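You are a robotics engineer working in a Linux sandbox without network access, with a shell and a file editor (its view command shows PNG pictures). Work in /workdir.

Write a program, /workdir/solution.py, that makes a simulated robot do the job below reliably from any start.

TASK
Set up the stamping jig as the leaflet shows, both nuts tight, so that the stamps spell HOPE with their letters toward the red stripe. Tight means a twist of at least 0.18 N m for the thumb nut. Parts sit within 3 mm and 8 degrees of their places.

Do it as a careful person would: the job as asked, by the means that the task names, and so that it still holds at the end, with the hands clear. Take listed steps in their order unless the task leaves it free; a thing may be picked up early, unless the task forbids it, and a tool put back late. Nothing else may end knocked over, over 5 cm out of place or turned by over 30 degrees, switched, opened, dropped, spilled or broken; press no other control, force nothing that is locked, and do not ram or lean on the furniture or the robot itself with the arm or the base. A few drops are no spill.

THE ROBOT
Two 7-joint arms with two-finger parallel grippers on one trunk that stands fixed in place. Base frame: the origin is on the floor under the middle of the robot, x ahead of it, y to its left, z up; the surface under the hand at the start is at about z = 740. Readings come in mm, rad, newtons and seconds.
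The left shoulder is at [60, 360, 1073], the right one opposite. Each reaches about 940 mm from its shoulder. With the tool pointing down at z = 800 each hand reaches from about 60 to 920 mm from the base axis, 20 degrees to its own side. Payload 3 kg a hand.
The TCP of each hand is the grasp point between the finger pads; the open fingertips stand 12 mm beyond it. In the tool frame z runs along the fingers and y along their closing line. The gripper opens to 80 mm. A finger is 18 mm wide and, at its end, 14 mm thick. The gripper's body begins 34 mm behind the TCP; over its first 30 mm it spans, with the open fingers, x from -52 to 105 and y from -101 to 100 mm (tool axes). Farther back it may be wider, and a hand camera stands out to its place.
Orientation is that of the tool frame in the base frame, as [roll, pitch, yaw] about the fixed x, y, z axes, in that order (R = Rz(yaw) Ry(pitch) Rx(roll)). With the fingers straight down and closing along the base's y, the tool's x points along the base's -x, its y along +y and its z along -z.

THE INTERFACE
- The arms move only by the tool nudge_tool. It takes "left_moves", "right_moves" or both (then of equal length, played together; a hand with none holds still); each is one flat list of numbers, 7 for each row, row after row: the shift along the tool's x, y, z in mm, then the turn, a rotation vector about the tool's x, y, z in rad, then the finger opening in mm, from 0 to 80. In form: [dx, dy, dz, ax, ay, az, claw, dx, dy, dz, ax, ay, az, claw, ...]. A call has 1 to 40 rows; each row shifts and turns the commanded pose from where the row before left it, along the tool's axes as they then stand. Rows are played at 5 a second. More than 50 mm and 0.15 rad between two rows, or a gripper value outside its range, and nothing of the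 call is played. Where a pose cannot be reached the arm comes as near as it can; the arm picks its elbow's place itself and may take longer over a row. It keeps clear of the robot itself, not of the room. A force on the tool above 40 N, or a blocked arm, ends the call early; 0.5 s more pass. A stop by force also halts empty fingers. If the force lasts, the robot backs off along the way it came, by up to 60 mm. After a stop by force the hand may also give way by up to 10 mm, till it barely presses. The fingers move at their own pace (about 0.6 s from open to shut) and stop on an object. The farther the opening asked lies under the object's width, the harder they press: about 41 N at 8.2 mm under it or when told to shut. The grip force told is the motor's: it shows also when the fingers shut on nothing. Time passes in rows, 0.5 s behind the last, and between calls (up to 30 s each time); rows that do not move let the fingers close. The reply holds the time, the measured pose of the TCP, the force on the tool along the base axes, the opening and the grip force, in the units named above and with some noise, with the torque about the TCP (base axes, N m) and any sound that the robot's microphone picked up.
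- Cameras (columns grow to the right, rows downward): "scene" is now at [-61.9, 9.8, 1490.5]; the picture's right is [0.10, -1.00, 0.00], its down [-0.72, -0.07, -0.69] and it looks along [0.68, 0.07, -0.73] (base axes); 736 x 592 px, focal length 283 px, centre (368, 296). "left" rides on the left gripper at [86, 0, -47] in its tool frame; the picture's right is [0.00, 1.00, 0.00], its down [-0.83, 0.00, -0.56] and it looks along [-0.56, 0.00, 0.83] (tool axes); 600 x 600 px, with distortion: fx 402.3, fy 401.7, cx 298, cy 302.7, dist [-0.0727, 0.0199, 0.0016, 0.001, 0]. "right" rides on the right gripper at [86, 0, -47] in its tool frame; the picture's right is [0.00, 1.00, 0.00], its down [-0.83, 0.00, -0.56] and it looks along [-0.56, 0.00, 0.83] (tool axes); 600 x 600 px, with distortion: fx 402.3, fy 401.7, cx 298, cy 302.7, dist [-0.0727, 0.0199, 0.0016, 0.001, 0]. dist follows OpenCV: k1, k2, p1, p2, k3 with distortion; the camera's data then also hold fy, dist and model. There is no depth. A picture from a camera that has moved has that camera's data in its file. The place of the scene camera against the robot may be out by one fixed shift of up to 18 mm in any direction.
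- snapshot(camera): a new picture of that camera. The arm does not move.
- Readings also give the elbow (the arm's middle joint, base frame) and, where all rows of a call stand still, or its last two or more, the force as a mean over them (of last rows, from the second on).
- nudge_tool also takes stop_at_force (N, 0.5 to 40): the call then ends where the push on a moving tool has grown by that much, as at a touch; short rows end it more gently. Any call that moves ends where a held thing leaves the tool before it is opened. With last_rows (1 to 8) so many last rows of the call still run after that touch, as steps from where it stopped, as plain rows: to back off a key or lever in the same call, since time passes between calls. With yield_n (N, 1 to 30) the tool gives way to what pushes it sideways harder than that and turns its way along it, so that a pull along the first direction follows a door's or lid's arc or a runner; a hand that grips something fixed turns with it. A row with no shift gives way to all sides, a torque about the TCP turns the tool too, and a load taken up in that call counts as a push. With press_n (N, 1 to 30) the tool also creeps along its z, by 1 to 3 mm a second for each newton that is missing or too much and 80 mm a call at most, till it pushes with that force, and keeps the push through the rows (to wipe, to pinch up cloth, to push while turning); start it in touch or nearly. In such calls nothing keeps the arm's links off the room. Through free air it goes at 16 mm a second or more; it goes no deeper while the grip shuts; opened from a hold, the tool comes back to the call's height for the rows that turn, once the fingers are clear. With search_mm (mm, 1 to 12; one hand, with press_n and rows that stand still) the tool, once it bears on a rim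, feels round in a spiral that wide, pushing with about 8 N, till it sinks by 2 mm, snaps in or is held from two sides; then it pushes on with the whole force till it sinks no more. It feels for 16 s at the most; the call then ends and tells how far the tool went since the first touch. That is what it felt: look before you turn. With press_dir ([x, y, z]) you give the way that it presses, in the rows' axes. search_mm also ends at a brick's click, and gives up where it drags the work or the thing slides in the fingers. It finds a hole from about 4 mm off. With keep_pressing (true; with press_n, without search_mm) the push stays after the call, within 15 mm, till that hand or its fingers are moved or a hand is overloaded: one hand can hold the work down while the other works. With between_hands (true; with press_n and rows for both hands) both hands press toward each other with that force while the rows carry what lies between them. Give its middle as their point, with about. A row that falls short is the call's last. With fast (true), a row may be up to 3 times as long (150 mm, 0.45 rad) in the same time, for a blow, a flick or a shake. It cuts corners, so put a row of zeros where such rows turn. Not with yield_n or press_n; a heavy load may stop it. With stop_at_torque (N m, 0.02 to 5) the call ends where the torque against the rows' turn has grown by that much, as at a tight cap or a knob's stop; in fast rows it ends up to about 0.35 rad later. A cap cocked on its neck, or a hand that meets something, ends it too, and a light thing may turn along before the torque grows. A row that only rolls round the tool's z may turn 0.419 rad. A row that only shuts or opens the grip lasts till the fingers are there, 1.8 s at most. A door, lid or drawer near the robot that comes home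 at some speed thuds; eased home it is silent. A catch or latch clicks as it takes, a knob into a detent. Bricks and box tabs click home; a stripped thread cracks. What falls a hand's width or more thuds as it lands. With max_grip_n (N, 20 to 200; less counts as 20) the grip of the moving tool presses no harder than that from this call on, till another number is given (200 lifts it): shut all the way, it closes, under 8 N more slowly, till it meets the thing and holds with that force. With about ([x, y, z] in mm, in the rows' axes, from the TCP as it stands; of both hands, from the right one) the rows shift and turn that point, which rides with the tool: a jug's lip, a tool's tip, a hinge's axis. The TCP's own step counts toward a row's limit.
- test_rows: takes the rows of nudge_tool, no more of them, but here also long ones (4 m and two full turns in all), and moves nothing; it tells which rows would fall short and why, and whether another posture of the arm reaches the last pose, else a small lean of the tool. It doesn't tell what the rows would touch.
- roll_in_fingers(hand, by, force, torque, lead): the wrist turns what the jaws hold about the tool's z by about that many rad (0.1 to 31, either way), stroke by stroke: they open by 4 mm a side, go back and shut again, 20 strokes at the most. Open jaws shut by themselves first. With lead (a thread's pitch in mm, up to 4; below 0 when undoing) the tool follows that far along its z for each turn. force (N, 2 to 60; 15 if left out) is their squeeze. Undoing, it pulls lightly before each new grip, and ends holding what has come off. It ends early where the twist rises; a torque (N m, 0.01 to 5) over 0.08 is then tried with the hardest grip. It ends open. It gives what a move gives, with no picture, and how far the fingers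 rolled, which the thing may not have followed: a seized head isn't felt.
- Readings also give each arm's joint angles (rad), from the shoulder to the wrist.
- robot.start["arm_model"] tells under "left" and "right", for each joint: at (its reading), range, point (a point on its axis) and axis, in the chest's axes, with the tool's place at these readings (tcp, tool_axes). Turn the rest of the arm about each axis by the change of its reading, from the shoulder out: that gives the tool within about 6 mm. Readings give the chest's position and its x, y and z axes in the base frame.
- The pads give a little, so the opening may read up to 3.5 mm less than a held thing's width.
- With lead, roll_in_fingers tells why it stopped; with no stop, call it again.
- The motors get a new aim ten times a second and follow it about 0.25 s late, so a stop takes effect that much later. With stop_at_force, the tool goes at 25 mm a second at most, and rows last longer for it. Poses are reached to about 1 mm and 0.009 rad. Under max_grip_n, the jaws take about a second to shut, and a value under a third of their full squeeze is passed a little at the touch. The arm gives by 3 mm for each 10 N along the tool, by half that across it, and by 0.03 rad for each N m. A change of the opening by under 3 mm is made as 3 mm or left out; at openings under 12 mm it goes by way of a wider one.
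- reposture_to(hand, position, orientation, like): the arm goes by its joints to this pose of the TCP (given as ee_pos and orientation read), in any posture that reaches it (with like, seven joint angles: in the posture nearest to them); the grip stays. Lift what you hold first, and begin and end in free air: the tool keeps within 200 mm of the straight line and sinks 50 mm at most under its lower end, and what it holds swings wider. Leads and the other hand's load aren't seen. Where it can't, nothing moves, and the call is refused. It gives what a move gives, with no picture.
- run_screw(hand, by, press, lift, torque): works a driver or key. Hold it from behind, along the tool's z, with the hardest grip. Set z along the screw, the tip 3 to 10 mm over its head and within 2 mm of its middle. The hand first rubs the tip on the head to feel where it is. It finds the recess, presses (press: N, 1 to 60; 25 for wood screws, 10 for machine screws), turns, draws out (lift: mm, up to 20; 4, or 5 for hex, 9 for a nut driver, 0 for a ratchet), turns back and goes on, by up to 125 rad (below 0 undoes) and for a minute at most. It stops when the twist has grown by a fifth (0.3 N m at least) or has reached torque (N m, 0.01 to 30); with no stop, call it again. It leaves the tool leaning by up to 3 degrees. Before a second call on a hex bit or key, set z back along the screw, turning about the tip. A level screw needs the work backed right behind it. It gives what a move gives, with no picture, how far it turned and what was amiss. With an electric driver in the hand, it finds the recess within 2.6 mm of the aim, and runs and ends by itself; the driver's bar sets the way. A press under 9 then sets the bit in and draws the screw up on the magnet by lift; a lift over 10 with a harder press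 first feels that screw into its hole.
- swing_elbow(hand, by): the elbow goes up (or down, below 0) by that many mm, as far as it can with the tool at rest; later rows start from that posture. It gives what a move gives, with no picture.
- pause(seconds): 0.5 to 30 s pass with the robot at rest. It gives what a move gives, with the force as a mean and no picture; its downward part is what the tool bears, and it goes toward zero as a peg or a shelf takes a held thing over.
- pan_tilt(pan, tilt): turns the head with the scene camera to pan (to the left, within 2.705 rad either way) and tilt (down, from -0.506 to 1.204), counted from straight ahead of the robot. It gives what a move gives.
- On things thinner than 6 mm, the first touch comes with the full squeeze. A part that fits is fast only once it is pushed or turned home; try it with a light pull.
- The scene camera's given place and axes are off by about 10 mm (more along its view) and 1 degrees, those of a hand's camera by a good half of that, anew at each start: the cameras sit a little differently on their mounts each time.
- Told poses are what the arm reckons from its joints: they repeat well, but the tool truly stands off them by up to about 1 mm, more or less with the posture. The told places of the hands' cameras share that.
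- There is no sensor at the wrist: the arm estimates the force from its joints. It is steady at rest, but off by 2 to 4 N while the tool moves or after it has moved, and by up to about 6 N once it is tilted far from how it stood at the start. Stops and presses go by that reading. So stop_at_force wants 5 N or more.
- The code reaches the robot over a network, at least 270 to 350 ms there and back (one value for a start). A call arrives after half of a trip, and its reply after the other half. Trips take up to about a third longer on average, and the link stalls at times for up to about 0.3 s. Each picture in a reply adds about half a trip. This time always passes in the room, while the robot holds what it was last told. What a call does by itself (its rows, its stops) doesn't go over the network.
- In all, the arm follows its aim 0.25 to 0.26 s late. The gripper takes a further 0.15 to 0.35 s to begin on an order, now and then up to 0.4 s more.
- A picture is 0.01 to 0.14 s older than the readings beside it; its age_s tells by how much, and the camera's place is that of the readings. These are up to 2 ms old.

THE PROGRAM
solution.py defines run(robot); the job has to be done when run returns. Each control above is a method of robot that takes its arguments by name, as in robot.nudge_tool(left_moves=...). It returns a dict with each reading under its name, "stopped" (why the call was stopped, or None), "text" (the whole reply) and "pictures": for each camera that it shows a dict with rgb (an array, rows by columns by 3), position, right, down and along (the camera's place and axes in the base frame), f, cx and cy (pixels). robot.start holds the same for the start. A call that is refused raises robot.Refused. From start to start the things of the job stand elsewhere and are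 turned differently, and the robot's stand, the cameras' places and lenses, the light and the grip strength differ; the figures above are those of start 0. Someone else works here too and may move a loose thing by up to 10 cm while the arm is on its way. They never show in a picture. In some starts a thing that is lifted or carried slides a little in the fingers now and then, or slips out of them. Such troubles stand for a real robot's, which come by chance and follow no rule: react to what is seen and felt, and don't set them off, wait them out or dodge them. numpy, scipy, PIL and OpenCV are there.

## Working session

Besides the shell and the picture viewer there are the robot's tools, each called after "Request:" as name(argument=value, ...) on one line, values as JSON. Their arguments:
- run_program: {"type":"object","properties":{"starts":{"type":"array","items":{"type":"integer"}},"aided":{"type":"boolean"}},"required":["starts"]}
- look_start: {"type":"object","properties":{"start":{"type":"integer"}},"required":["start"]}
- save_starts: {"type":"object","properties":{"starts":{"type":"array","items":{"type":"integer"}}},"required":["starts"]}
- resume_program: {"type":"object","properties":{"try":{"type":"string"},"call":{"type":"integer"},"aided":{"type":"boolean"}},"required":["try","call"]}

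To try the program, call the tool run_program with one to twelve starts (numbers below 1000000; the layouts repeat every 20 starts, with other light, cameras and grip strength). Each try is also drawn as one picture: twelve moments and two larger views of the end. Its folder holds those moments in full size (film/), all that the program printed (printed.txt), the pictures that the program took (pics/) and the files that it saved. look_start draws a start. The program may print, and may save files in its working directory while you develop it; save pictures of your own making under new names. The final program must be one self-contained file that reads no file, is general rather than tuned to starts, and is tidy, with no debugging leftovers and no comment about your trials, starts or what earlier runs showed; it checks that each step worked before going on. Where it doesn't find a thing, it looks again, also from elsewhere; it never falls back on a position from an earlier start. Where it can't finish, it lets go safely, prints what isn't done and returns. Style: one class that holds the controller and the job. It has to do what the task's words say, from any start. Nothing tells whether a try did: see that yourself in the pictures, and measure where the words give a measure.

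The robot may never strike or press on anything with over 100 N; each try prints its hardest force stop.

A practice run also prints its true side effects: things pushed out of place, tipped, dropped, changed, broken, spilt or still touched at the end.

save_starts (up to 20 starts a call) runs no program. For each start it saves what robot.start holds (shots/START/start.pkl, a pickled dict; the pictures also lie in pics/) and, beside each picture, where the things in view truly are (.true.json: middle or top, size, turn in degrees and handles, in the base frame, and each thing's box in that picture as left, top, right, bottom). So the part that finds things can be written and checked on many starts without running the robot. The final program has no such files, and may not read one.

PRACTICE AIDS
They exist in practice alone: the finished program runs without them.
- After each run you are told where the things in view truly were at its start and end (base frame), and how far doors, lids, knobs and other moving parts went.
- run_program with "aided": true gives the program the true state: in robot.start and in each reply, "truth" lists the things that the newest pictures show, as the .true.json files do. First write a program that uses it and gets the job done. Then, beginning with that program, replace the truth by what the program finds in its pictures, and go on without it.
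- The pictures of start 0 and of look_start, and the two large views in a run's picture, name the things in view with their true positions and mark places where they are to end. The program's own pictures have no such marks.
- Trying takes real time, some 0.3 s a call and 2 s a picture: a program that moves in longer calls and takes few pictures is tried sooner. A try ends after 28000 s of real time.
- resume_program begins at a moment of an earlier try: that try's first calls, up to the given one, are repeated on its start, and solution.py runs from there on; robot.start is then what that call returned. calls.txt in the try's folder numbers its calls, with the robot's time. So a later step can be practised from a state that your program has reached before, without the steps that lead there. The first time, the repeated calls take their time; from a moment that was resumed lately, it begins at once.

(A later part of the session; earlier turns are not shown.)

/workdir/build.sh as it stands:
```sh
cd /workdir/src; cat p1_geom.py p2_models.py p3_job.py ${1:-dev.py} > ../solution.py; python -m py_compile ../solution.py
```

```bash
cd /workdir && sed -n 1,440p src/p3_job.py
```

```text
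# ---------------------------------------------------------------- the robot and the job

WORD = "HOPE"
TABLE_HEIGHT = 740.0
SNUG, TIGHT = 0.3, 0.45  # N m; well over the twist that counts as tight, as the wrist's reading is rough
HOVER, OPEN = 45.0, 80.0
STILL = [0.0] * 6
RIGHT_FIRST, LEFT_FIRST = ("right", "left"), ("left", "right")
PROBES = [(0, 0), (0, 0), (1, 0), (-1, 0), (0, 1), (0, -1), (2, 0), (-2, 0), (0, 2), (0, -2)]
# The left hand's looks at the board, by breadth of search: x, y, yaw, tilt, distance. The right hand's are mirrored.
SURVEY_LOOKS = [[(50, 180, -QUARTER, 0.3, 280), (20, 190, 0, 0.15, 300)],
                [(-90, 100, 0, 0.3, 280), (0, 320, 0, 0.2, 300), (110, 120, -2.2, 0.2, 240), (100, 200, -0.7, 0.1, 220),
                 (70, 0, -QUARTER, 0.3, 240), (20, -120, -0.6, 0.1, 280)],
                [(-30, 560, 0, 0.3, 300), (-220, 400, 0, 0.4, 300), (-220, 130, 0, 0.4, 300)]]
MOST_STEPS, MOST_SETBACKS_IN_A_ROW = 80, 8


class StampingJob:
    """A step that does not work out raises RuntimeError; the job then looks again and takes it up anew."""

    def __init__(self, robot):
        start = robot.start
        self.robot, self.tool = robot, {}
        self.take(start)
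        self.shoulder = {hand: np.add(start["chest position"], start["arm_model"][hand]["point"][0]) for hand in SIDE}
        self.camera = {hand: inverse(self.tool[hand]) @ read_picture(start["pictures"][hand]).eye for hand in SIDE}
        self.opening = dict.fromkeys(SIDE, OPEN)
        self.camera_offset, self.colours, self.parts = {}, {}, []
        self.barred, self.dragged_to = [], []
        self.board = self.jig = self.leaflet = self.held = self.taken_at = None
        self.prepared = self.inspected = False

    # ------------------------------------------------------------ what is known

    def base_of(self, part):
        return self.jig if part.seated else self.board

    def pose_of(self, part):
        return self.tool[part.hand] @ part.grip if part is self.held else self.base_of(part) @ part.pose

    def placed(self, seat):
        return (self.jig if on_jig(seat) else self.board) @ seat

    def solid_of(self, part):
        return solid(self.pose_of(part), KINDS[part.kind].box)

    def seated(self, kind):
        return [part for part in self.parts if part.kind == kind and part.seated]

    def loose(self, kind):
        return sorted((part for part in self.parts if part.kind == kind and not part.seated), key=lambda part: -part.found)

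    def forget(self, *parts):
        """What is forgotten will be looked for."""
        self.parts = [other for other in self.parts if all(other is not part for part in parts)]

    def lose(self, part, why):
        self.forget(part)
        if part is self.held:
            self.held = None
        raise RuntimeError(f"the {part.kind} {why}")

    def obstacles(self, without=None):
        if self.board is None:
            return [solid(shift(650, 0, TABLE_HEIGHT - TABLE_Z), FLOORS[0])]
        feet = [self.board @ shift(160, y, TABLE_Z) for y in (-200, 200)] if self.leaflet is None else [self.leaflet]
        return ([solid(self.board, box) for box in FLOORS + BOARD_FITTINGS] + [solid(self.jig, box) for box in JIG_BODY]
                + [solid(foot @ LEAFLET_SLOPE, LEAFLET) for foot in feet]
                + [self.solid_of(part) for part in self.parts if part is not without and part is not self.held])

    # ------------------------------------------------------------ moving

    def take(self, reading):
        self.reading = reading
        for hand in SIDE:
            axes = Rotation.from_euler("xyz", reading[hand + "_orientation"])
            self.tool[hand] = shift(*reading[hand + "_ee_pos"]) @ turn(*axes.as_rotvec())
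        return reading

    def play(self, hand, rows, **options):
        """Plays rows; tells whether they ran to their end."""
        for first in range(0, len(rows), 40):
            moves = [float(value) for row in rows[first:first + 40] for value in (*row, self.opening[hand])]
            reply = self.take(self.robot.nudge_tool(**{hand + "_moves": moves}, **options))
            if self.held and reply[self.held.hand + "_width"] < 5:
                self.lose(self.held, "slipped out of the fingers")
            if reply["stopped"] or "out of reach" in reply["text"]:
                return False
        return True

    def azimuth(self, hand, tool):
        out = apply(tool, (0, 0, -WRIST)) - self.shoulder[hand]
        return np.arctan2(out[1], out[0])

    def drawn_in(self, hand, tool, by):
        """A pose, shifted level toward the shoulder."""
        return shift(*apply(turn(z=self.azimuth(hand, tool)), (-by, 0, 0))) @ tool

    def wrist_angle(self, hand, tool):
        """About what the last joint reads at a pose, counted from the middle of its range."""
        return wrap(SIDE[hand] * (heading(tool) - self.azimuth(hand, tool)) + WRIST_MIDDLE)

    def spare_reach(self, hand, tool):
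        """How far a pose is from the arm's limits, and from where its wrist has just failed to get."""
        wrist = apply(tool, (0, 0, -WRIST))
        out = (wrist - self.shoulder[hand]) @ tool[:3, :3]
        return min(FOREARM_REACH - np.hypot(out[2], np.hypot(out[0], out[1]) - WRIST_OFFSET),
                   60 * (2.7 - abs(self.wrist_angle(hand, tool))), *[length(wrist - point) - 30 for point in self.barred])

    @staticmethod
    def clearance(tool, opening, obstacles, load=()):
        """The least gap round the fingers and a load; a gap round the hand's body counts for less."""
        body = least_gap(tool, HAND, obstacles)
        return min(least_gap(tool, [*fingers(opening), *load], obstacles), max(body - 5, body / 3.5))

    def track(self, hand, goals, step=45.0):
        """Poses a row apart from the tool through goals, turning the way that the wrist allows."""
        poses = [self.tool[hand]]
        yaw = self.azimuth(hand, poses[0]) + SIDE[hand] * self.reading[hand + "_joint angles"][6]
        yaw += wrap(heading(poses[0]) - yaw)
        for goal in goals:
            start = poses[-1]
            end_yaw = self.azimuth(hand, goal) + SIDE[hand] * (self.wrist_angle(hand, goal) - WRIST_MIDDLE)
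            upright = turn(z=-yaw) @ shift(*-place(start)) @ start
            tipping = twist(inverse(upright) @ turn(z=-end_yaw) @ goal)
            way = place(goal) - place(start)
            count = int(1 + max(length(way) / step, (length(tipping) + abs(end_yaw - yaw)) / 0.148))
            poses += [shift(*place(start) + share * way) @ turn(z=yaw + share * (end_yaw - yaw)) @ upright
                      @ turn(*share * tipping) for share in np.linspace(0, 1, count + 1)[1:]] + [goal]
            yaw = end_yaw
        return poses

    def follow(self, hand, poses, **options):
        steps = [inverse(one) @ other for one, other in zip(poses, poses[1:])]
        return self.play(hand, [[*place(step), *twist(step)] for step in steps], **options)

    def rise(self, hand, by, step=20.0, **options):
        """Moves straight up, or down."""
        heights = np.linspace(0, by, int(abs(by) / step) + 2)
        return self.follow(hand, [shift(z=z) @ self.tool[hand] for z in heights], **options)

    def lower_to(self, hand, z, step=2.0):
        """Feels its way down to a height; tells how far above it the tool was stopped."""
        for _ in range(4):
            before = self.tool[hand][2, 3]
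            if self.rise(hand, z - before, step, stop_at_force=6) or before - self.tool[hand][2, 3] < 1.5:
                break
            if self.tool[hand][2, 3] - z < 3.5:
                break
        return self.tool[hand][2, 3] - z

    def settle(self, hand, goal, within, keys=((0, 0, 0),)):
        """Brings key points, given in the tool's frame, sideways to where a goal puts them."""
        self.follow(hand, self.track(hand, [goal], 15.0))
        for _ in range(8):
            miss = apply(goal, keys) - apply(self.tool[hand], keys)
            error = inverse(self.tool[hand]) @ goal
            if length(miss[:, :2], axis=1).max() < within and length(twist(error)) < 0.012:
                break
            self.play(hand, [[*0.7 * np.clip(place(error), -20, 20), *0.7 * np.clip(twist(error), -0.1, 0.1)], STILL])

    def grip(self, hand, opening):
        self.opening[hand] = min(opening, OPEN)
        self.play(hand, [STILL] * 3)
        return self.reading[hand + "_width"]

    def cross(self, hand, goal, opening=None):
        """Goes to a pose over everything that is in the way."""
        ends, obstacles = (self.tool[hand], goal), self.obstacles()
        load = [solid(self.held.grip, KINDS[self.held.kind].box)] if self.held and self.held.hand == hand else []

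        def gap(pose):
            return self.clearance(pose, self.reading[hand + "_width"], obstacles, load)

        def wanted(pose):
            return min(15, *[least + length(place(pose) - place(end)) / 5 for end, least in zip(ends, at_ends)])

        at_ends, routes = [gap(end) - 1 for end in ends], []
        for up, back in sorted(product((0, 20, 40, 70, 100, 140), (0, 40, 90, 180)), key=sum):
            over = [shift(z=max(ends[0][2, 3], goal[2, 3]) + up - end[2, 3]) @ self.drawn_in(hand, end, back) for end in ends]
            stops = [stop for stop, end in zip(over, ends) if length(place(stop) - place(end)) > 3] + [goal]
            poses = self.track(hand, stops, 15.0)
            if min(self.spare_reach(hand, pose) for pose in poses) > min(3, self.spare_reach(hand, ends[0]) - 1):
                gaps = np.array([gap(pose) for pose in poses])
                if gaps.min() > min(0, *at_ends):
                    routes.append((min(gaps - [wanted(pose) for pose in poses]), stops))
                    if routes[-1][0] >= 0:
                        break
        if not routes:
            raise RuntimeError(f"no free way for the {hand} hand")
        if not self.follow(hand, self.track(hand, max(routes, key=lambda route: route[0])[1])):
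            self.barred.append(apply(goal, (0, 0, -WRIST)))
            raise RuntimeError(f"the {hand} hand was stopped on its way")
        if opening is not None and opening != self.opening[hand]:
            self.grip(hand, opening)

    def park(self, hand):
        parked = shift(*self.shoulder[hand] + (340, 150 * SIDE[hand], -40)) @ hand_axes(0)
        if length(place(self.tool[hand]) - place(parked)) > 30:
            self.cross(hand, parked, OPEN)

    def travel(self, hand, goal, opening=None):
        self.park("left" if hand == "right" else "right")
        self.cross(hand, goal, opening)

    # ------------------------------------------------------------ looking

    def look(self, hand):
        view = read_picture(self.robot.snapshot(camera=hand)["pictures"][hand])
        view.tool = self.tool[hand] = view.eye @ inverse(self.camera[hand])
        view.eye = view.eye @ self.camera_offset.get(hand, np.eye(4))
        return covered(view, fingers(self.reading[hand + "_width"], view.tool), 6 if hand in self.camera_offset else 25)

    def look_at(self, hand, target, yaw, tilt, distance):
        """Looks at a point of the board's frame, from as near to the pose asked as reach and obstacles allow."""
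        axes, obstacles = turn(z=heading(self.board)) @ hand_axes(yaw, tilt), self.obstacles()
        target = shift(*apply(self.board, target))
        tool = target @ shift(*-apply(axes @ self.camera[hand], (0, 0, distance))) @ axes
        for _ in range(80):
            wrist = self.wrist_angle(hand, tool)
            if abs(wrist) > 2.4:
                tool = target @ turn(z=-0.1 * SIDE[hand] * np.sign(wrist)) @ inverse(target) @ tool
            elif self.spare_reach(hand, tool) < 15:
                tool = self.drawn_in(hand, tool, 5)
            elif self.clearance(tool, OPEN, obstacles) < 20:
                tool = shift(-2, 0, 5) @ tool
            else:
                self.travel(hand, tool, OPEN)
                return self.look(hand)
        raise RuntimeError(f"no place to look from with the {hand} hand")

    def screened(self, view, subject=None):
        """A copy of a view in which the parts hide what lies behind them: the board, or else a given part."""
        def beyond(points):
            local, outline = apply(inverse(self.pose_of(subject)), points), edges_of(subject)[:, 0]
            return np.hstack([local < outline.min(0) + 1, local > outline.max(0) - 1]).all(0)

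        def behind(part):
            return (beyond(apply(self.pose_of(part), corners(KINDS[part.kind].box))) & ~beyond([place(view.eye)])).any()

        return covered(view, [self.solid_of(part) for part in self.parts
                              if subject is None or part is not subject and not behind(part)], 4)

    def masked(self, views, kinds):
        """Copies of views without the leaflet, which has pictures of all the things, and without some kinds of parts."""
        sheet = [] if self.leaflet is None else [solid(self.leaflet @ LEAFLET_SLOPE, [*LEAFLET[:2], (-1, 0)])]
        return [covered(view, sheet + [self.solid_of(part) for part in self.parts if part.kind in kinds], 3) for view in views]

    def find_board(self):
        """Finds the board roughly, with the head's camera or else from above with the hands'."""
        def views():
            yield read_picture(self.robot.start["pictures"]["scene"])
            for pan in (0.0, 0.4, -0.4):
                for hand in SIDE:
                    self.park(hand)
                self.take(self.robot.pan_tilt(pan=pan, tilt=0.8))
                yield read_picture(self.robot.snapshot(camera="scene")["pictures"]["scene"])
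            for hand in SIDE:
                self.travel(hand, shift(520, 120 * SIDE[hand], TABLE_HEIGHT + 320) @ hand_axes(0, 0.15), OPEN)
                yield self.look(hand)

        for view in views():
            self.board = self.jig = guess_painted(view, BOARD_PAINT, shift(650, 0, TABLE_HEIGHT - TABLE_Z), (280, 380, 0.7), 7000)
            if self.board is not None:
                nearer = self.look_at("right", (-20, 0, 15), 0, 0, 260)
                self.board = self.jig = guess_painted(nearer, BOARD_PAINT, self.board, (120, 120, 0.3), 2000)
            if self.board is not None:
                return
        raise RuntimeError("the jig is not in sight")

    def calibrate(self, hand):
        """Learns how a hand's camera sits on its mount, from several views of the bare jig."""
        views = [self.look_at(hand, (-20, 0, 15), SIDE[hand] * yaw, tilt, distance) for yaw, tilt, distance in [
            (0, 0, 260), (0.8, -0.2, 180), (0, 0.3, 160), (-0.8, -0.35, 190), (-2.2, -0.1, 190), (-1.57, 0.25, 170)]]
        board = guess_painted(views[0], BOARD_PAINT, self.board, (120, 120, 0.3), 2000)
        offset, board, found = hand_eye(views, self.board if board is None else board)
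        self.board = self.jig = board if found > 0.3 else None
        if found < 0.6:
            raise RuntimeError(f"the {hand} camera's pictures of the jig do not agree")
        self.camera_offset[hand] = offset

    def follow_jig(self, view):
        """Measures the jig anew, if enough of it is in view, since it stands loose on the board."""
        def guesses():
            yield self.jig
            yield aligned(marks, view, self.jig, (6, 6, 0.05))
            yield guess_painted(view, JIG_PAINT, self.jig, (110, 110, 0.3), 2000, 0.3)

        top = (self.seated("guide") or self.seated("plate") or [None])[0]
        marks = [STRIPE, ANVIL if top is None else carried(top.pose, edges_of(top))]
        marks = np.vstack(marks if self.seated("guide") else [*marks, LABEL])
        view, best = self.screened(view, top), 0.0
        if in_view(view, apply(self.jig, marks[:, 0])).mean() < 0.15:
            return
        for guess in guesses():
            if guess is not None:
                pose, found = refine(marks, [view], guess, (2, 2, 0.5, 1e-5, 1e-5, 0.02), (10, 6, 4, 3, 2, 2))
                if found > best + 0.15:
                    jig, best = pose, found
            if best > 0.75:
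                break
        if best < 0.45:
            raise RuntimeError("the jig is not seen well enough")
        self.jig = shift(z=self.board[2, 3] - jig[2, 3]) @ jig

    def survey(self, hand, breadth=0):
        """Pictures of a hand's half of the board and, with more breadth, of the table round it."""
        side, views = SIDE[hand], [self.look_at(hand, (30, 0, 0), 0, 0.15, 300)]
        self.attempt(lambda: self.follow_jig(views[0]))
        return views + [self.look_at(hand, (x, side * y, 0), side * yaw, tilt, distance)
                        for looks in SURVEY_LOOKS[:breadth + 1] for x, y, yaw, tilt, distance in looks]

    def look_round(self, point):
        """Close pictures, from three sides, of a point of the board's frame."""
        hand = "right" if point[1] < 100 else "left"
        return [self.look_at(hand, point, SIDE[hand] * yaw, 0.3, 190) for yaw in (0.7, -0.4, -1.5)]

    def note(self, kind, views, guesses, spread, reaches=(6, 4, 3, 2, 2)):
        """Notes a loose part where the best of some guesses fits, and returns it; else None."""
        fits = [refine(edges_of(new_part(kind, guess)), views, guess, spread, reaches) for guess in guesses]
        pose, found = max(fits, key=lambda fitted: fitted[1])
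        pose = inverse(self.board) @ pose
        middle = apply(pose, np.mean(KINDS[kind].box, 1))
        if found > 0.65 and middle[2] < 100 and all(depth_outside(box, middle) > -2 for box in FLOORS + BOARD_FITTINGS):
            self.parts.append(new_part(kind, levelled(kind, pose), found))
            return self.parts[-1]

    def known(self, view, point, kinds):
        """Whether the line of sight to a point meets the top of a known part of some kinds."""
        return any(depth_outside(KINDS[part.kind].box, apply(inverse(pose), at_height(view, point, pose[2, 3]))) < 3
                   for part in self.parts if part.kind in kinds for pose in [self.pose_of(part)])

    def find_bars(self, views, holes):
        """Finds the plate and the guide by their pairs of round holes."""
        kinds = [kind for kind in ("guide", "plate") if not self.seated(kind)]
        for view, spots in zip(views, holes):
            for (one, _), (other, _) in combinations(spots, 2):
                if 105 < length(one - other) < 170 and not self.known(view, one, kinds) and not self.known(view, other, kinds):
                    near = showing(views, (one + other) / 2)
                    for kind in kinds:
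                        pose = guess_bar(kind, view, near, one, other)
                        if pose is not None and self.note(kind, near, [pose], (3, 3, 3, 0.05, 0.1, 0.05)):
                            break
        if kinds and not self.loose(kinds[-1]):
            self.note(kinds[-1], showing(views, place(self.jig)), [self.jig @ SEATS[kinds[-1]]], (2, 2, 1, 0.01, 0.01, 0.02))
        self.forget(*self.loose("plate")[1:], *self.loose("guide")[1:])

    def find_nuts(self, views, holes):
        """Finds the nuts by their holes, or by their colour if they stand on their rim."""
        kinds, fitting = ["nut"] + ["plate", "guide"] * (not self.seated("guide")), ((2, 2, 3, 0.2, 0.2, 1e-3), (3, 2, 2))
        for (view, spots), height in product(zip(views, holes), (14, 50)):
            for hole, colour in spots:
                hole = at_height(view, hole, self.board[2, 3] + height)
                if (warmth(colour) > 0.3 and colour[1] > 0.55 * colour[0] and not self.known(view, hole, kinds)
                        and (height < 20 or length(hole - place(self.jig)) < 120)):
                    self.note("nut", showing(views, hole), guess_nuts(view, showing(views, hole), hole), *fitting)
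        for _ in range(self.lacking("nut")):
            rest = self.masked(views, kinds)
            any(self.note("nut", showing(rest, spot), guess_toppled_nuts(showing(rest, spot), spot), *fitting)
                for spot in coloured_spots(rest, self.board, BRASS)[:3])
        self.forget(*self.loose("nut")[len(STUDS) - len(self.seated("nut")):])

    def find_loose(self, views):
        """Finds the plate, the guide and the nuts that are not yet on the jig."""
        self.forget(*self.loose("plate"), *self.loose("guide"), *self.loose("nut"))
        views = [covered(view, [solid(self.board, RACK_HOLES)], 3) for view in self.masked(views, ["stamp"])]
        holes = [dark_holes(view, self.board @ shift(z=14)) for view in views]
        self.find_bars(views, holes)
        self.find_nuts(views, holes)

    def search(self, views):
        """Finds the loose parts; a nut that does not lie flat on the board is looked at from nearer."""
        self.find_loose(views)
        odd = [place(nut.pose) for nut in self.loose("nut") if nut.pose[2, 2] < 0.999 or abs(nut.pose[2, 3] - 14) > 2]
        if odd:
            self.find_loose([view for point in odd for view in self.look_round(point)] + views)

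    def lacking(self, kind):
        return (len(STUDS) if kind == "nut" else 1) - len(self.seated(kind) + self.loose(kind))

    def need(self, kind):
        """The loose parts of a kind; looks for those that are not known."""
        for breadth in range(len(SURVEY_LOOKS)):
            if self.lacking(kind):
                self.search([view for hand in SIDE for view in self.survey(hand, breadth)])
        if not self.loose(kind):
            raise RuntimeError(f"no {kind} is in sight")
        return self.loose(kind)

    def read_stamps(self):
        """Finds the stamps in the rack, reads their letters and notes their colours."""
        self.parts = stamps = [new_part("stamp", seat) for seat in RACK_SEATS]
        for yaw, distance in [(0, 170), (0.3, 150), (-0.3, 190)]:
            view = self.look_at("right", (65, np.mean(RACK_SLOTS), 55), yaw, -0.25, distance)
            letters = [self.measure(stamp, view) and read_letter(view, self.pose_of(stamp), WORD) for stamp in stamps]
            if set(letters) == set(WORD):
                for stamp, letter in zip(stamps, letters):
                    stamp.letter, self.colours[letter] = letter, head_colour(view, self.pose_of(stamp))
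                return
        raise RuntimeError("the stamps in the rack cannot be read")

    def find_label(self, stamp):
        """Looks round an upright stamp and makes the face with the label its front; forgets it if it is not there."""
        head = apply(inverse(self.board) @ self.pose_of(stamp), (0, 0, -14))
        views = [self.look_at("right", head, yaw, -0.15, 170) for yaw in (-0.7, 0.7)]
        if not all(self.measure(stamp, view) for view in views):
            self.forget(stamp)
            return False
        views = [self.screened(view, stamp) for view in views]
        stamp.pose = stamp.pose @ label_turn(views, self.pose_of(stamp), self.colours[stamp.letter])
        return True

    def find_standing_stamp(self, letter, spot):
        """Looks whether a stamp stands in the slot or socket under a spot of its colour."""
        for seat in RACK_SEATS + SOCKET_SEATS:
            if length(apply(self.placed(seat), (0, 0, -14)) - spot) < 13:
                stamp = new_part("stamp", inverse(self.board) @ self.placed(seat), letter=letter)
                self.parts.append(stamp)
                if self.find_label(stamp):
                    if seat is SOCKET_SEATS[WORD.index(letter)] and abs(heading(stamp.pose)) < 0.5:
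                        stamp.pose, stamp.seated = seat, True
                    return True

    def find_fallen_stamp(self, letter, spot):
        """Looks whether a stamp lies near a spot of its colour, or has come to stand there on its tip."""
        views = self.masked(self.look_round(apply(inverse(self.board), spot)), ["stamp", "nut"])
        for head in coloured_spots(views, self.board, self.colours[letter])[:2]:
            stamp = self.note("stamp", views, guess_stamps(views, head, self.colours[letter]), (2, 2, 2, 0.04, 0.04, 0.15))
            if stamp:
                stamp.letter = letter
                return lean(stamp.pose) > 0.5 or self.find_label(stamp)

    def find_stamp(self, letter):
        """Finds a stamp that has left its place, by the colour of its head."""
        for breadth, hands in enumerate([["right"], RIGHT_FIRST]):
            views = self.masked([view for hand in hands for view in self.survey(hand, breadth)], ["stamp", "nut"])
            for spot in coloured_spots(views, self.board, self.colours[letter])[:3]:
                if self.find_standing_stamp(letter, spot) or self.find_fallen_stamp(letter, spot):
```

```bash
cd /workdir && sed -n 441,870p src/p3_job.py; cat src/dev.py
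```

```text
                    return
        raise RuntimeError(f"the stamp {letter} is not in sight")

    def measure(self, part, view):
        """Measures a part anew near where it was; tells whether it may be taken to be there."""
        middle, view = shift(*place(self.pose_of(part))), self.screened(view, part)
        edges = carried(inverse(middle) @ self.pose_of(part), edges_of(part))
        if in_view(view, apply(middle, edges[:, 0])).mean() < 0.3:
            return True
        level = lean(part.pose) < 0.01
        reach, spin = (2, 0.02) if part.kind == "stamp" and level else (6, 1e-3 if part.kind == "nut" else 0.06)
        start, tip = aligned(edges, view, middle, (reach, reach, spin)), 0.01 if level else 0.03
        moved, part.found = refine(edges, [view], start, (2, 2, 0.3, tip, tip, spin), (4, 3, 2, 2))
        if part.found > KINDS[part.kind].sure:
            part.pose = levelled(part.kind, inverse(self.base_of(part)) @ moved @ inverse(middle) @ self.pose_of(part))
        return part.found > KINDS[part.kind].sure

    def confirm(self, part, view):
        """Checks that a part is in the seat that it was given; returns its pose as measured."""
        seat = part.pose
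        if not self.measure(part, view) or length(place(part.pose) - place(seat)) > 5:
            self.lose(part, "has not stayed in its seat")
        measured, part.pose = self.pose_of(part), seat
        return measured

    def check_grip(self, view):
        """Measures how the held part sits in the fingers; it may have slid along them or turned between them."""
        part = self.held
        edges = CLOSE_EDGES.get(part.kind, KINDS[part.kind].edges)
        view = SimpleNamespace(**{**vars(view), "open": view.frame}) if part.kind == "nut" else self.screened(view, part)

        def slid(x, z, pitch, roll):
            return shift(x, 0, z + PAD) @ turn(roll, pitch) @ shift(z=-PAD) @ part.grip

        def fitted(start, spread, reaches, doubt):
            values, found = fit(edges, [view], lambda values: [inverse(view.eye) @ nudged(view.tool, values) @ start],
                                np.array(spread), reaches)
            grip = nudged(np.eye(4), values) @ start
            return found - doubt * (1 + length(place(grip) - place(part.grip)) / 15), found, grip

        choices = [fitted(part.grip, (1.5, 0.4, 0.02, 0.003, 0.001, 0.003), (6, 4, 3, 2), 0)]
        searches = [(reach, pitch, 0.01) for pitch in (0.001, 0.3) for reach in (5, 15)] + [(4, 0.3, 0.55)] * (part.kind == "nut")
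        for reach, pitch, roll in searches:
            if max(choice[0] for choice in choices) < 0.75:
                moved, _ = climb(lambda trials: edge_merit(edges, [view], [view.tool @ slid(*trial) for trial in trials], 3),
                                 (reach, reach, pitch, roll), 1200)
                choices.append(fitted(slid(*moved), (3, 0.6, 3, roll / 4, pitch / 6, 0.003), (10, 6, 4, 3, 2), 0.09 + pitch / 4))
        _, part.found, part.grip = max(choices, key=lambda choice: choice[0])
        if part.found < 0.3:
            raise RuntimeError(f"the {part.kind} is not seen well in the fingers")

    # ------------------------------------------------------------ handling

    def plan_grasp(self, part, hand, way, seat):
        """The best grasp of one way, as the tool's pose in the part's frame; its merit is above 0 if it can be done.

        With a seat, the grasp must also serve for setting the part there.
        """
        obstacles, sizes = self.obstacles(part), np.ptp(KINDS[part.kind].box, axis=1)
        ends = [self.pose_of(part)] + ([] if seat is None else [self.placed(seat)])
        ranges = dict({name: way[name] for name in GRASP_COSTS if name in way}, play=(6, 14, 14))

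        def plan(trial):
            chosen = {name: np.interp(share, (-1, 0, 1), span) for share, (name, span) in zip(trial, ranges.items())}
            cost = sum(GRASP_COSTS[name] * abs(value - ranges[name][1]) for name, value in chosen.items())
            yaw, tilt, roll, spin, along, height, aside, play = (chosen.get(name, 0.0) for name in GRASP_COSTS)
            axes = hand_axes(way.get("facing", -SIDE[hand]) * QUARTER + yaw, tilt, roll) @ turn(z=spin)
            grasp, width = shift(0, along, height) @ axes @ shift(aside, 0, -PAD), sizes[abs(axes[:3, 1]).argmax()]
            opening = min(width + play, OPEN)
            spare = min(self.spare_reach(hand, shift(z=z) @ end @ grasp) for end in ends for z in (0, HOVER))
            gap = self.clearance(ends[0] @ grasp, opening, obstacles) if spare > 0 else spare - 20
            if gap > 0:
                gap = min(gap, *[self.clearance(shift(z=z) @ ends[0] @ grasp, opening, obstacles) for z in (20, HOVER)],
                          *[self.clearance(end @ grasp, width + 10, obstacles) for end in ends[1:]])
            margin = min(gap - 0.5, (spare - 5) / 5, 1.5)
            return SimpleNamespace(hand=hand, seat=seat, grasp=grasp, width=width, opening=opening,
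                                   merit=5 * margin + (4 - min(cost, 8) / 2) * (margin > 0))

        best = plan(np.zeros(len(ranges)))
        if best.merit < 11:
            trials, rounds = (1500, 8) if "yaw" in way else (400, 5) if "spin" in way else (120, 3)
            best = plan(climb(lambda tried: np.array([plan(t).merit for t in tried]), np.ones(len(ranges)), trials, rounds)[0])
        return best

    def choose_grasp(self, part, hands, ways, seats=(None,)):
        """The first grasp that can be done with ease, else the best that can be done at all, else None."""
        plans = []
        for hand, way, seat in product(hands, ways, seats):
            plans.append(self.plan_grasp(part, hand, way, seat))
            if plans[-1].merit > 9:
                break
        return max((plan for plan in plans if plan.merit > 0), key=lambda plan: plan.merit, default=None)

    def pick(self, part, plan):
        """Looks at a part from over it, takes it and lifts it."""
        hand, before = plan.hand, self.pose_of(part)
        self.travel(hand, shift(z=HOVER) @ before @ plan.grasp, plan.opening)
        if not self.measure(part, self.look(hand)):
            self.lose(part, "is not where it was")
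        pose, obstacles = self.pose_of(part), self.obstacles(part)
        tool = pose @ plan.grasp
        if length(place(pose) - place(before)) > 3 and self.clearance(tool, plan.opening, obstacles) < 0.3:
            raise RuntimeError(f"the {part.kind} has shifted")
        self.settle(hand, shift(z=20) @ tool, 0.7)
        # A plate that lies flat can only be pinched with the fingertips on its support.
        deeper = 6 * (part.kind == "plate" and least_gap(shift(z=-3) @ tool, fingers(plan.opening), obstacles) < 0)
        if self.lower_to(hand, tool[2, 3] - deeper, 2.0 if deeper else 4.0) > 3 + deeper:
            self.rise(hand, HOVER)
            self.lose(part, "lies otherwise than it seemed")
        if abs(self.grip(hand, 0.0) + 0.5 - plan.width) > 3.5:
            self.grip(hand, plan.opening)
            self.rise(hand, HOVER)
            self.lose(part, "was missed by the fingers")
        self.held, self.taken_at = part, self.tool[hand]
        part.hand, part.grip = hand, squared(part.kind, inverse(self.taken_at) @ pose)
        if not self.rise(hand, 25, 5.0, stop_at_force=15):
            self.release()
            self.lose(part, "does not come free")
        self.rise(hand, HOVER - 25)
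        self.check_grip(self.look(hand))

    def insert(self, seat, proof=lambda: True):
        """Carries the held part over a seat and lowers it home, still holding it."""
        part, hand, kind = self.held, self.held.hand, KINDS[self.held.kind]

        def goal(z, probe=(0, 0)):
            tool = self.placed(seat) @ inverse(part.grip)
            return shift(*apply(turn(z=heading(tool)), (*np.multiply(probe, kind.probe), z))) @ tool

        self.travel(hand, goal(kind.way_in + 12))
        for probe in PROBES:
            view = self.look(hand)
            self.check_grip(view)
            if on_jig(seat):
                self.follow_jig(view)
            if (part.kind == "nut" and lean(part.grip) > 0.3
                    or self.clearance(goal(0), self.reading[hand + "_width"], self.obstacles()) < -2):
                raise RuntimeError(f"the {part.kind} has slid too far in the fingers")
            self.settle(hand, goal(kind.way_in + 4, probe), 0.3, apply(part.grip, kind.keys))
            self.lower_to(hand, goal(-2.5)[2, 3])
            if part.kind != "stamp":
                self.check_grip(self.look(hand))
            high = (apply(self.pose_of(part), kind.keys) - apply(self.placed(seat), kind.keys))[:, 2]
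            if abs(high).max() < kind.slack and proof():
                return
            self.rise(hand, max(5, kind.way_in + 10 - high.min()), 4.0)
        raise RuntimeError(f"the {part.kind} does not go in")

    def release(self, seat=None):
        part = self.held
        part.pose = inverse(self.board) @ self.pose_of(part) if seat is None else seat
        self.held, part.seated = None, seat is not None and on_jig(seat)
        self.grip(part.hand, self.reading[part.hand + "_width"] + 10)
        self.rise(part.hand, HOVER)

    def put_back(self):
        """Sets the held part down where it was taken from, or failing that straight down."""
        part = self.held
        if self.attempt(lambda: self.travel(part.hand, shift(z=30) @ self.taken_at)):
            self.settle(part.hand, shift(z=25) @ self.taken_at, 0.5)
        if self.held:
            self.lower_to(part.hand, self.board[2, 3] + TABLE_Z)
            self.release()
            self.forget(part)

    def move(self, part, hands, ways, seats):
        """Takes a part and sets it in one of some seats; tells whether there was a grasp that allows it."""
        plan = self.choose_grasp(part, hands, ways, seats)
        if plan:
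            self.pick(part, plan)
            self.insert(plan.seat)
            self.release(plan.seat)
        return plan is not None

    def move_aside(self, part, ways, suits):
        """Takes a part that lies awkwardly and lays it, as level as may be, on a free spot that suits the next step.

        Tells whether there was a grasp for that.
        """
        plan = self.choose_grasp(part, RIGHT_FIRST, ways)
        if plan is None:
            return False
        self.pick(part, plan)
        hand, box, obstacles = plan.hand, KINDS[part.kind].box, self.obstacles()
        outline = apply(part.grip, edges_of(part)[:, 0] if part.kind == "nut" else corners(box))
        up = apply(turn(y=np.pi), part.grip[:3, 1 if part.kind == "stamp" else 2])
        axis, swing = np.cross(up, (0, 0, 1)), np.arctan2(length(up[:2]), up[2])

        def laying(x, y, yaw, angle):
            axes = turn(z=yaw) @ turn(*angle * axis / (length(axis) + 1e-9)) @ turn(y=np.pi)
            points = apply(axes, outline)
            return self.board @ shift(x, y) @ shift(*-points.mean(0)[:2], -points[:, 2].min()) @ axes

        def effort(choice):
            return (length(place(laying(*choice)) - place(self.tool[hand])) / 100 - 60 * choice[3]
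                    + abs(wrap(choice[2] - heading(self.tool[hand]))))

        spots = product((-50, -20, 15), (-230, -190, -150, -120, 115, 190), np.arange(-3, 3.3, 0.4))
        angles = {min(swing, angle) for angle in np.arange(0.1, 0.9, 0.04)}
        for *spot, angle in sorted([(*spot, angle) for spot in spots for angle in angles], key=effort):
            tool, rest = laying(*spot, angle), laying(*spot, swing) @ part.grip
            if (self.spare_reach(hand, tool) > 12 and self.clearance(shift(z=1.5) @ tool, plan.width + 12, obstacles) > 1
                    and least_gap(rest, [solid(np.eye(4), box)], obstacles[len(FLOORS):]) > 17
                    and suits(new_part(part.kind, levelled(part.kind, inverse(self.board) @ rest)))):
                self.travel(hand, shift(z=25) @ tool)
                self.lower_to(hand, tool[2, 3] - 15)
                self.release()
                self.forget(part)
                return True
        raise RuntimeError(f"no free spot for the {part.kind}")

    def plan_drag(self, part):
        """A hand, the pose of its shut fingertips on a part, and a free way from there to more room; or None."""
        (middle, half), obstacles = self.solid_of(part), self.obstacles(part)
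        along, shares = middle[:3, half.argmax()], np.linspace(0, 1, 6)
        top = shift(*place(middle) + (0, 0, min(half / (abs(middle[2, :3]) + 1e-6))))
        overs = [top @ hand_axes(np.arctan2(along[1], along[0]) + side) @ shift(z=-12) for side in (0, np.pi)]

        def ease(way):
            tried = sum(length(place(middle) + way - goal) < 20 for goal in self.dragged_to)
            return min(5, max(self.clearance(shift(*way) @ over, 45, obstacles) for over in overs)) - length(way) / 20 - 5 * tried

        def free(hand, tool, ways):
            return all(self.spare_reach(hand, pose) > 8 and self.clearance(pose, 0, obstacles) > 1
                       for pose in [shift(*way) @ tool for way in ways])

        # Tilted fingertips touch with their lower edge.
        angles, across = np.arange(16) * np.pi / 8, np.cross(along, (0, 0, 1))
        tools = [shift(*off * (half.max() - 13) * along + side * across) @ top @ hand_axes(yaw, tilt) @ shift(9 * np.sign(tilt), 0, -12)
                 for off, side, tilt, yaw in product((0, 0.5, -0.5), (0, 3.5, -3.5), (0, 0.1, -0.1, 0.3, -0.3, 0.6), angles)]
        touches = [(hand, tool) for tool, hand in product(tools, RIGHT_FIRST) if free(hand, tool, [(0, 0, 0), (0, 0, HOVER)])]
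        for way in sorted((apply(turn(z=angle), (far, 0, 0)) for angle in angles for far in (25, 45, 70)), key=ease, reverse=True):
            gaps = [least_gap(shift(*share * way[:2], 3), [(middle, half)], obstacles) for share in shares]
            if min(gaps) > min(gaps[0], 1.5) - 0.5:
                for hand, tool in touches:
                    if free(hand, tool, np.outer(shares[1:], way)):
                        return hand, tool, way

    def drag(self, part):
        """Drags a part that no grasp can reach to where there is more room; tells whether there was a way for that."""
        plan = None if part.kind == "stamp" and lean(part.pose) < 0.5 else self.plan_drag(part)
        if plan:
            hand, tool, way = plan
            self.dragged_to.append(place(self.solid_of(part)[0]) + way)
            self.travel(hand, shift(z=HOVER) @ tool, 0.0)
            self.settle(hand, shift(z=15) @ tool, 1.0)
            self.lower_to(hand, tool[2, 3] - 6)
            self.rise(hand, -2)
            self.follow(hand, self.track(hand, [shift(*way) @ self.tool[hand]], 4.0), stop_at_force=20)
            self.rise(hand, HOVER)
            self.forget(part)
        return plan is not None

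    # ------------------------------------------------------------ the job

    def prepare(self):
        if self.board is None:
            self.find_board()
        views = []
        for hand in RIGHT_FIRST:
            if hand not in self.camera_offset:
                self.calibrate(hand)
            if not self.colours:
                self.read_stamps()
            views += self.survey(hand)
        self.leaflet = guess_leaflet([self.screened(view) for view in views], self.board)
        self.search(views)
        self.prepared = True

    def work_on(self, parts, *steps):
        """Takes the first step that can be done with one of some parts; the last resort is to drag one."""
        if not any(step(part) for step in (*steps, self.drag) for part in parts):
            self.forget(*parts)
            raise RuntimeError(f"the {parts[0].kind} cannot be reached")

    def mount(self, part, hands, seats):
        """Sets a plate, guide or stamp in its seat and checks it there; tells whether there was a grasp for that."""
        if not self.move(part, hands, from_above(part.kind), seats):
            return False
        view = self.look(part.hand)
        self.attempt(lambda: self.follow_jig(view))
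        self.confirm(part, view)
        return True

    def mount_bar(self, kind):
        ways, seats = from_above(kind), [SEATS[kind], SEATS[kind] @ turn(z=np.pi)]
        self.work_on(self.need(kind), lambda bar: self.mount(bar, LEFT_FIRST, seats),
                     lambda bar: self.move_aside(bar, ways, lambda laid: self.choose_grasp(laid, LEFT_FIRST, ways, seats)))

    def plan_nut(self, nut):
        """A grasp with which a nut can be screwed onto a stud that has room round it for the fingers, or None."""
        others = [place(self.pose_of(part)) for part in self.parts if part.kind == "nut" and part is not nut and part is not self.held]
        free = [seat for seat in NUT_SEATS if all(length(place(self.placed(seat)) - other) > 70 for other in others)]
        for hand in RIGHT_FIRST if free and nut.pose[2, 2] > 0.999 else ():
            seat = max(free, key=lambda seat: SIDE[hand] * seat[1, 3])
            if self.spare_reach(hand, self.placed(seat) @ hand_axes(0)) > 12:
                plan = self.choose_grasp(nut, [hand], [NUT_UPRIGHT])
                if plan:
                    plan.seat = seat
                    return plan

    def mount_nut(self):
        self.work_on(self.need("nut"), self.start_nut,
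                     lambda nut: self.move_aside(nut, [NUT_ANYHOW if nut.pose[2, 2] > 0.5 else NUT_TOPPLED], self.plan_nut))

    def start_nut(self, nut):
        """Sets a nut on a stud and turns it until the thread holds it; tells whether there was a grasp for that."""
        def thread_holds():
            self.play(plan.hand, [[0, 0, 0, 0, 0, 0.2]] * 12, press_n=4, about=[float(nut.grip[0, 3]), 0.0, 0.0])
            before = self.tool[plan.hand][2, 3]
            return not self.rise(plan.hand, 6, 1.0, stop_at_force=6) and self.tool[plan.hand][2, 3] - before < 2.5

        plan = self.plan_nut(nut)
        if plan:
            self.pick(nut, plan)
            self.insert(plan.seat @ turn(z=-SIDE[plan.hand] * QUARTER - heading(inverse(nut.grip))), thread_holds)
            self.release(plan.seat)
        return plan is not None

    def tighten(self, nut):
        """Runs a started nut down its stud and tightens it."""
        hand, y, rolled = nut.hand, nut.pose[1, 3], 0.0

        def around(z):
            return self.jig @ shift(z=z) @ nut.pose @ hand_axes(-SIDE[hand] * QUARTER)

        def roll(by, torque):
            self.grip(hand, 44.0)
            self.follow_jig(self.look(hand))
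            self.settle(hand, around(1.5), 0.6)
            reply = self.take(self.robot.roll_in_fingers(hand=hand, by=by, force=60, torque=torque, lead=PITCH))
            nut.pose = shift(0, y, max(NUT_HOME_Z, nut.pose[2, 3] - PITCH * reply["fingers rolled"] / (2 * np.pi)))
            return reply

        self.travel(hand, around(HOVER), 44.0)
        for _ in range(6):
            reply = roll(31, SNUG)
            rolled += reply["fingers rolled"]
            # A weak grip slips on the tight nut before the wrist feels the twist.
            if reply["stopped"] and nut.pose[2, 3] < NUT_HOME_Z + 1.5 or rolled > 55:
                break
        roll(4, TIGHT)
        self.grip(hand, 44.0)
        self.rise(hand, HOVER)
        self.settle(hand, around(HOVER), 3.0)
        view = self.look(hand)
        self.follow_jig(view)
        pose, found = refine(edges_of(nut), [self.screened(view, nut)], self.pose_of(nut), (0.3, 0.3, 4, 1e-3, 1e-3, 1e-3),
                             (12, 8, 5, 3, 2, 2))
        if found > KINDS["nut"].sure:
            nut.pose = shift(0, y, (inverse(self.jig) @ pose)[2, 3])
        elif not reply["stopped"]:
            self.lose(nut, "is not on its stud")
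        if nut.pose[2, 3] > NUT_HOME_Z + 2.5:
            raise RuntimeError("the nut is not yet down on the guide")
        nut.pose, nut.tight = shift(0, y, NUT_HOME_Z), True

    def mount_stamp(self):
        """Brings a stamp a step nearer to its socket."""
        known = [part.letter for part in self.parts]
        for letter in WORD:
            if letter not in known:
                return self.find_stamp(letter)
        stamps = sorted(self.loose("stamp"), key=lambda stamp: (lean(stamp.pose) < 0.5, WORD.index(stamp.letter)))
        self.work_on(stamps, lambda stamp: self.set_stamp(stamp) if lean(stamp.pose) < 0.5 else self.stand_stamp_up(stamp))

    def free_slots(self, stamp):
        others = [place(other.pose) for other in self.loose("stamp") if other is not stamp]
        return [seat for seat in RACK_SEATS[::-1] if all(length(place(seat) - other) > 15 for other in others)]

    def set_stamp(self, stamp):
        """Sets an upright stamp in its socket, or else turns it in the rack; tells whether either could be done."""
        turned = [seat @ turn(z=angle) for angle in (0, QUARTER, -QUARTER) for seat in self.free_slots(stamp)
                  if abs(angle) < abs(heading(stamp.pose)) - 0.6]
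        return (self.mount(stamp, RIGHT_FIRST, [SOCKET_SEATS[WORD.index(stamp.letter)]])
                or self.move(stamp, ["right"], from_above("stamp", (1, -1, 0, 2)), turned))

    def stand_stamp_up(self, stamp):
        """Stands a fallen stamp in the rack, or else lays it where that is easier; tells whether either could be done."""
        seats = [seat @ turn(z=QUARTER) for seat in self.free_slots(stamp)]
        if not self.move(stamp, ["right"], [STAMP_ASLANT], seats):
            return self.move_aside(stamp, STAMP_LYING, lambda laid: self.choose_grasp(laid, ["right"], [STAMP_ASLANT], seats[:1]))
        if not self.find_label(stamp):
            raise RuntimeError("the stamp has not stayed in the rack")
        return True

    def inspect(self):
        """Checks from the side of the red stripe that the stamps stand in their sockets and spell the word."""
        view = self.look_at("right", apply(inverse(self.board) @ self.jig, (0, 0, 80)), 0, -0.2, 190)
        self.follow_jig(view)
        for stamp in self.seated("stamp"):
            if read_letter(view, self.confirm(stamp, view), WORD) != stamp.letter:
                self.lose(stamp, "does not show its letter")
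        self.inspected = True

    def left_to_do(self):
        """What is not done yet, in the leaflet's order, each with its next step."""
        slack = [nut for nut in self.seated("nut") if not nut.tight]
        tasks = [(not self.prepared, "find the things", self.prepare),
                 (not self.seated("plate"), "lay the plate over the studs", lambda: self.mount_bar("plate")),
                 (not self.seated("guide"), "set the guide on the plate", lambda: self.mount_bar("guide")),
                 (slack, "tighten a nut", lambda: self.tighten(slack[0])),
                 (len(self.seated("nut")) < len(STUDS), "screw on a nut", self.mount_nut),
                 (len(self.seated("stamp")) < len(WORD), "set the stamps", self.mount_stamp),
                 (not self.inspected, "check the word", self.inspect)]
        return [(name, step) for due, name, step in tasks if due]

    def attempt(self, step):
        """Does a step; tells whether it worked."""
        try:
            step()
        except (RuntimeError, ValueError, self.robot.Refused) as why:
            print(why)
            return False
        return True

    def run(self):
        setbacks = 0
        for _ in range(MOST_STEPS):
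            if not self.left_to_do() or setbacks >= MOST_SETBACKS_IN_A_ROW:
                break
            setbacks += 1
            if self.attempt(self.left_to_do()[0][1]):
                setbacks, self.barred = 0, []
            if self.held:
                self.attempt(self.put_back)
        for hand in SIDE:
            self.attempt(lambda: self.park(hand))
        names = [name for name, _ in self.left_to_do()]
        print("Not done: " + ", ".join(names) if names else f"The jig is set up and spells {WORD}.")


# ================================================================ development wrapper
import pickle, time, traceback, os
np.set_printoptions(suppress=True, precision=2, linewidth=200)
LOG = open("log.txt", "w", buffering=1)
def log(*a): print(*a, file=LOG)
def brief(x):
    if isinstance(x, np.ndarray) and x.shape == (4, 4): return f"<{place(x).round(1)} yaw{np.degrees(heading(x)):.1f} lean{np.degrees(lean(x)):.1f}>"
    if hasattr(x, "kind"): return f"{x.kind}{x.letter or ''}{brief(x.pose)}"
    if hasattr(x, "merit"): return f"plan[{x.hand[0]} {brief(x.grasp)} o{x.opening:.0f} m{x.merit:.1f}]"
    if isinstance(x, SimpleNamespace): return f"view{getattr(x, 'n', '')}"
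    if isinstance(x, (list, tuple)): return "(" + ",".join(brief(v) for v in x[:8]) + ")"
    if isinstance(x, (float, np.floating)): return f"{x:.2f}"
    if isinstance(x, np.ndarray) and x.size > 8: return "arr"
    if isinstance(x, dict) or callable(x): return "."
    return str(x).replace("\n", "")
class Tap:
    def __init__(s, robot, n=0):
        s.r = robot; s.n = n; s.start = robot.start; s.Refused = robot.Refused; s.t = 0; s.truth = []; s.hook = None
    def __getattr__(s, name):
        def call(**kw):
            if s.hook: s.hook(name, kw)
            out = getattr(s.r, name)(**kw); s.n += 1; s.t = out.get("time_s", s.t)
            if name == "snapshot": s.pic = out["pictures"]; s.truth = out.get("truth", [])
            else:
                h = kw.get("hand") or ("left" if "left_moves" in kw else "right")
                ex = {k: v for k, v in out.items() if not k.startswith(("left_", "right_", "chest", "head", "left j", "right j", "stopped in")) and k not in ("stopped", "text", "time_s", "truth", "pictures")}
                o = {k: v for k, v in kw.items() if "moves" not in k}
                log(f"        #{s.n} t{s.t} {name[:5]} {h[0]} rows{len(kw.get(h + '_moves', [])) // 7} {o or ''} p{out[h + '_ee_pos']} F{out[h + '_force']} T{out[h + '_wrist_torque']} w{out[h + '_width']}/{out[h + '_finger_force']} q7 {out[h + '_joint angles'][6]}", (out["stopped"] or "")[:70], ex or "", "OUTOFREACH" * ("out of reach" in out["text"]))
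            return out
        return call
DEPTH = [0]
def traced(name, fn):
    def wrapper(self, *a, **k):
        ind = " " * DEPTH[0]; log(f"{ind}> {name}{brief(a) if name != 'attempt' else ''} #{self.robot.n}"); DEPTH[0] += 1; t0 = time.process_time(); FOUND[0] = 0
        if name in SAVE: pickle.dump({k: v for k, v in vars(self).items() if k != "robot" and not callable(v)}, open(f"state{self.robot.n}_{name}.pkl", "wb"))
        try: out = fn(self, *a, **k)
        except RuntimeError as e: log(f"{ind}! {name}: {e}"); raise
        finally: DEPTH[0] -= 1
        extra = ""
        if name == "check_grip": extra = f"grip {place(self.held.grip)} pitch {np.degrees(np.arctan2(self.held.grip[0, 2], -self.held.grip[2, 2])):.1f} roll {np.degrees(self.held.grip[1, 2]):.1f} found {self.held.found:.2f} at {brief(inverse(self.jig) @ a[0].tool @ self.held.grip)} " + truth_of(self, self.held.kind, a[0].tool @ self.held.grip)
        if name in ("measure", "tighten"): extra = f"{a[0].found:.2f} " + brief(a[0]) + truth_of(self, a[0].kind, self.pose_of(a[0]))
        if name in ("follow_jig", "calibrate", "find_board"): extra = brief(self.jig) + f" found {FOUND[0]:.2f}"
        if name in ("find_loose", "read_stamps", "find_stamp"): extra = " ".join(brief(p) + f"{p.found:.2f}" for p in self.parts if not p.seated and (p.kind == "stamp") == (name != "find_loose"))
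        log(f"{ind}< {name} {brief(out) if out is not None else ''} {extra} cpu{time.process_time() - t0:.1f}")
        return out
    return wrapper
def truth_of(self, kind, pose):
    mid = apply(pose, (0, 0, KINDS[kind].box[2][0] / 2)); ts = [t for t in self.robot.truth if kind in t["name"].split()]
    if not ts: return ""
    t = min(ts, key=lambda t: length(mid - t["centre"]))
    return f" ERR{(mid - t['centre']).round(1)} tilt{t['tilt']} yaw{t['yaw']}"
SAVE = ("attempt", "insert", "pick", "tighten", "check_grip", "measure", "follow_jig", "find_loose")
TRACE = SAVE + ("lower_to", "settle", "find_board", "calibrate", "need", "read_stamps", "find_label", "find_stamp", "confirm", "choose_grasp", "release", "put_back", "move", "move_aside", "drag", "plan_drag", "prepare", "mount_bar", "mount_nut", "mount_stamp", "inspect")
for _n in TRACE: setattr(StampingJob, _n, traced(_n, getattr(StampingJob, _n)))
FOUND = [0]
_fit, _letter = fit, read_letter
def fit(*a):
    out = _fit(*a); FOUND[0] = max(FOUND[0], out[1]); return out
def read_letter(view, stamp, word):
    out = _letter(view, stamp, word); log("letter", out, np.array([letter_match(view, stamp, l) for l in word])); return out
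_look = StampingJob.look
def look(self, hand):
    view = _look(self, hand); view.n = self.robot.n
    pic = dict(self.robot.pic[hand]); pic["rgb"] = cv2.imencode(".png", pic["rgb"])[1]
    pickle.dump(dict(pic=pic, hand=hand, truth=self.robot.truth, reading={k: v for k, v in self.reading.items() if k != "pictures"}), open(f"view{view.n}.pkl", "wb"))
    return view
StampingJob.look = look
RESUME = None
FAULTS = None
def run(robot):
    try:
        if RESUME is None:
            job = StampingJob(Tap(robot))
            if FAULTS: exec(FAULTS, {**globals(), "job": job, "robot": robot})
            job.run()
        else:
            now = job = StampingJob.__new__(StampingJob); t = robot.pause(seconds=0.5)["time_s"]
            f = min(RESUME[0], key=lambda f: abs(pickle.load(open(f, "rb"))["reading"]["time_s"] - t)); log(f)
            vars(job).update(dict(barred=[], dragged_to=[]), **pickle.load(open(f, "rb")))
            job.robot = Tap(robot, int(f.split("state")[1].split("_")[0]) + 1); job.take(job.robot.pause(seconds=0.5))
            exec(RESUME[1], {**globals(), "job": job, "robot": robot})
    except Exception as e:
        log(traceback.format_exc()); print("EXC", repr(e))
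```

```bash
cd /workdir && cp -r src keep/src031 && sh build.sh final.py && tail -8 solution.py && wc solution.py && free -m && df -h . | tail -1
```

```text
        for hand in SIDE:
            self.attempt(lambda: self.park(hand))
        names = [name for name, _ in self.left_to_do()]
        print("Not done: " + ", ".join(names) if names else f"The jig is set up and spells {WORD}.")


def run(robot):
    StampingJob(robot).run()
 1526  9905 81460 solution.py
               total        used        free      shared  buff/cache   available
Mem:            3984         352        3671          13         170        3632
Swap:              0           0           0
/dev/vda        252G  9.3G   72G  12% /
```

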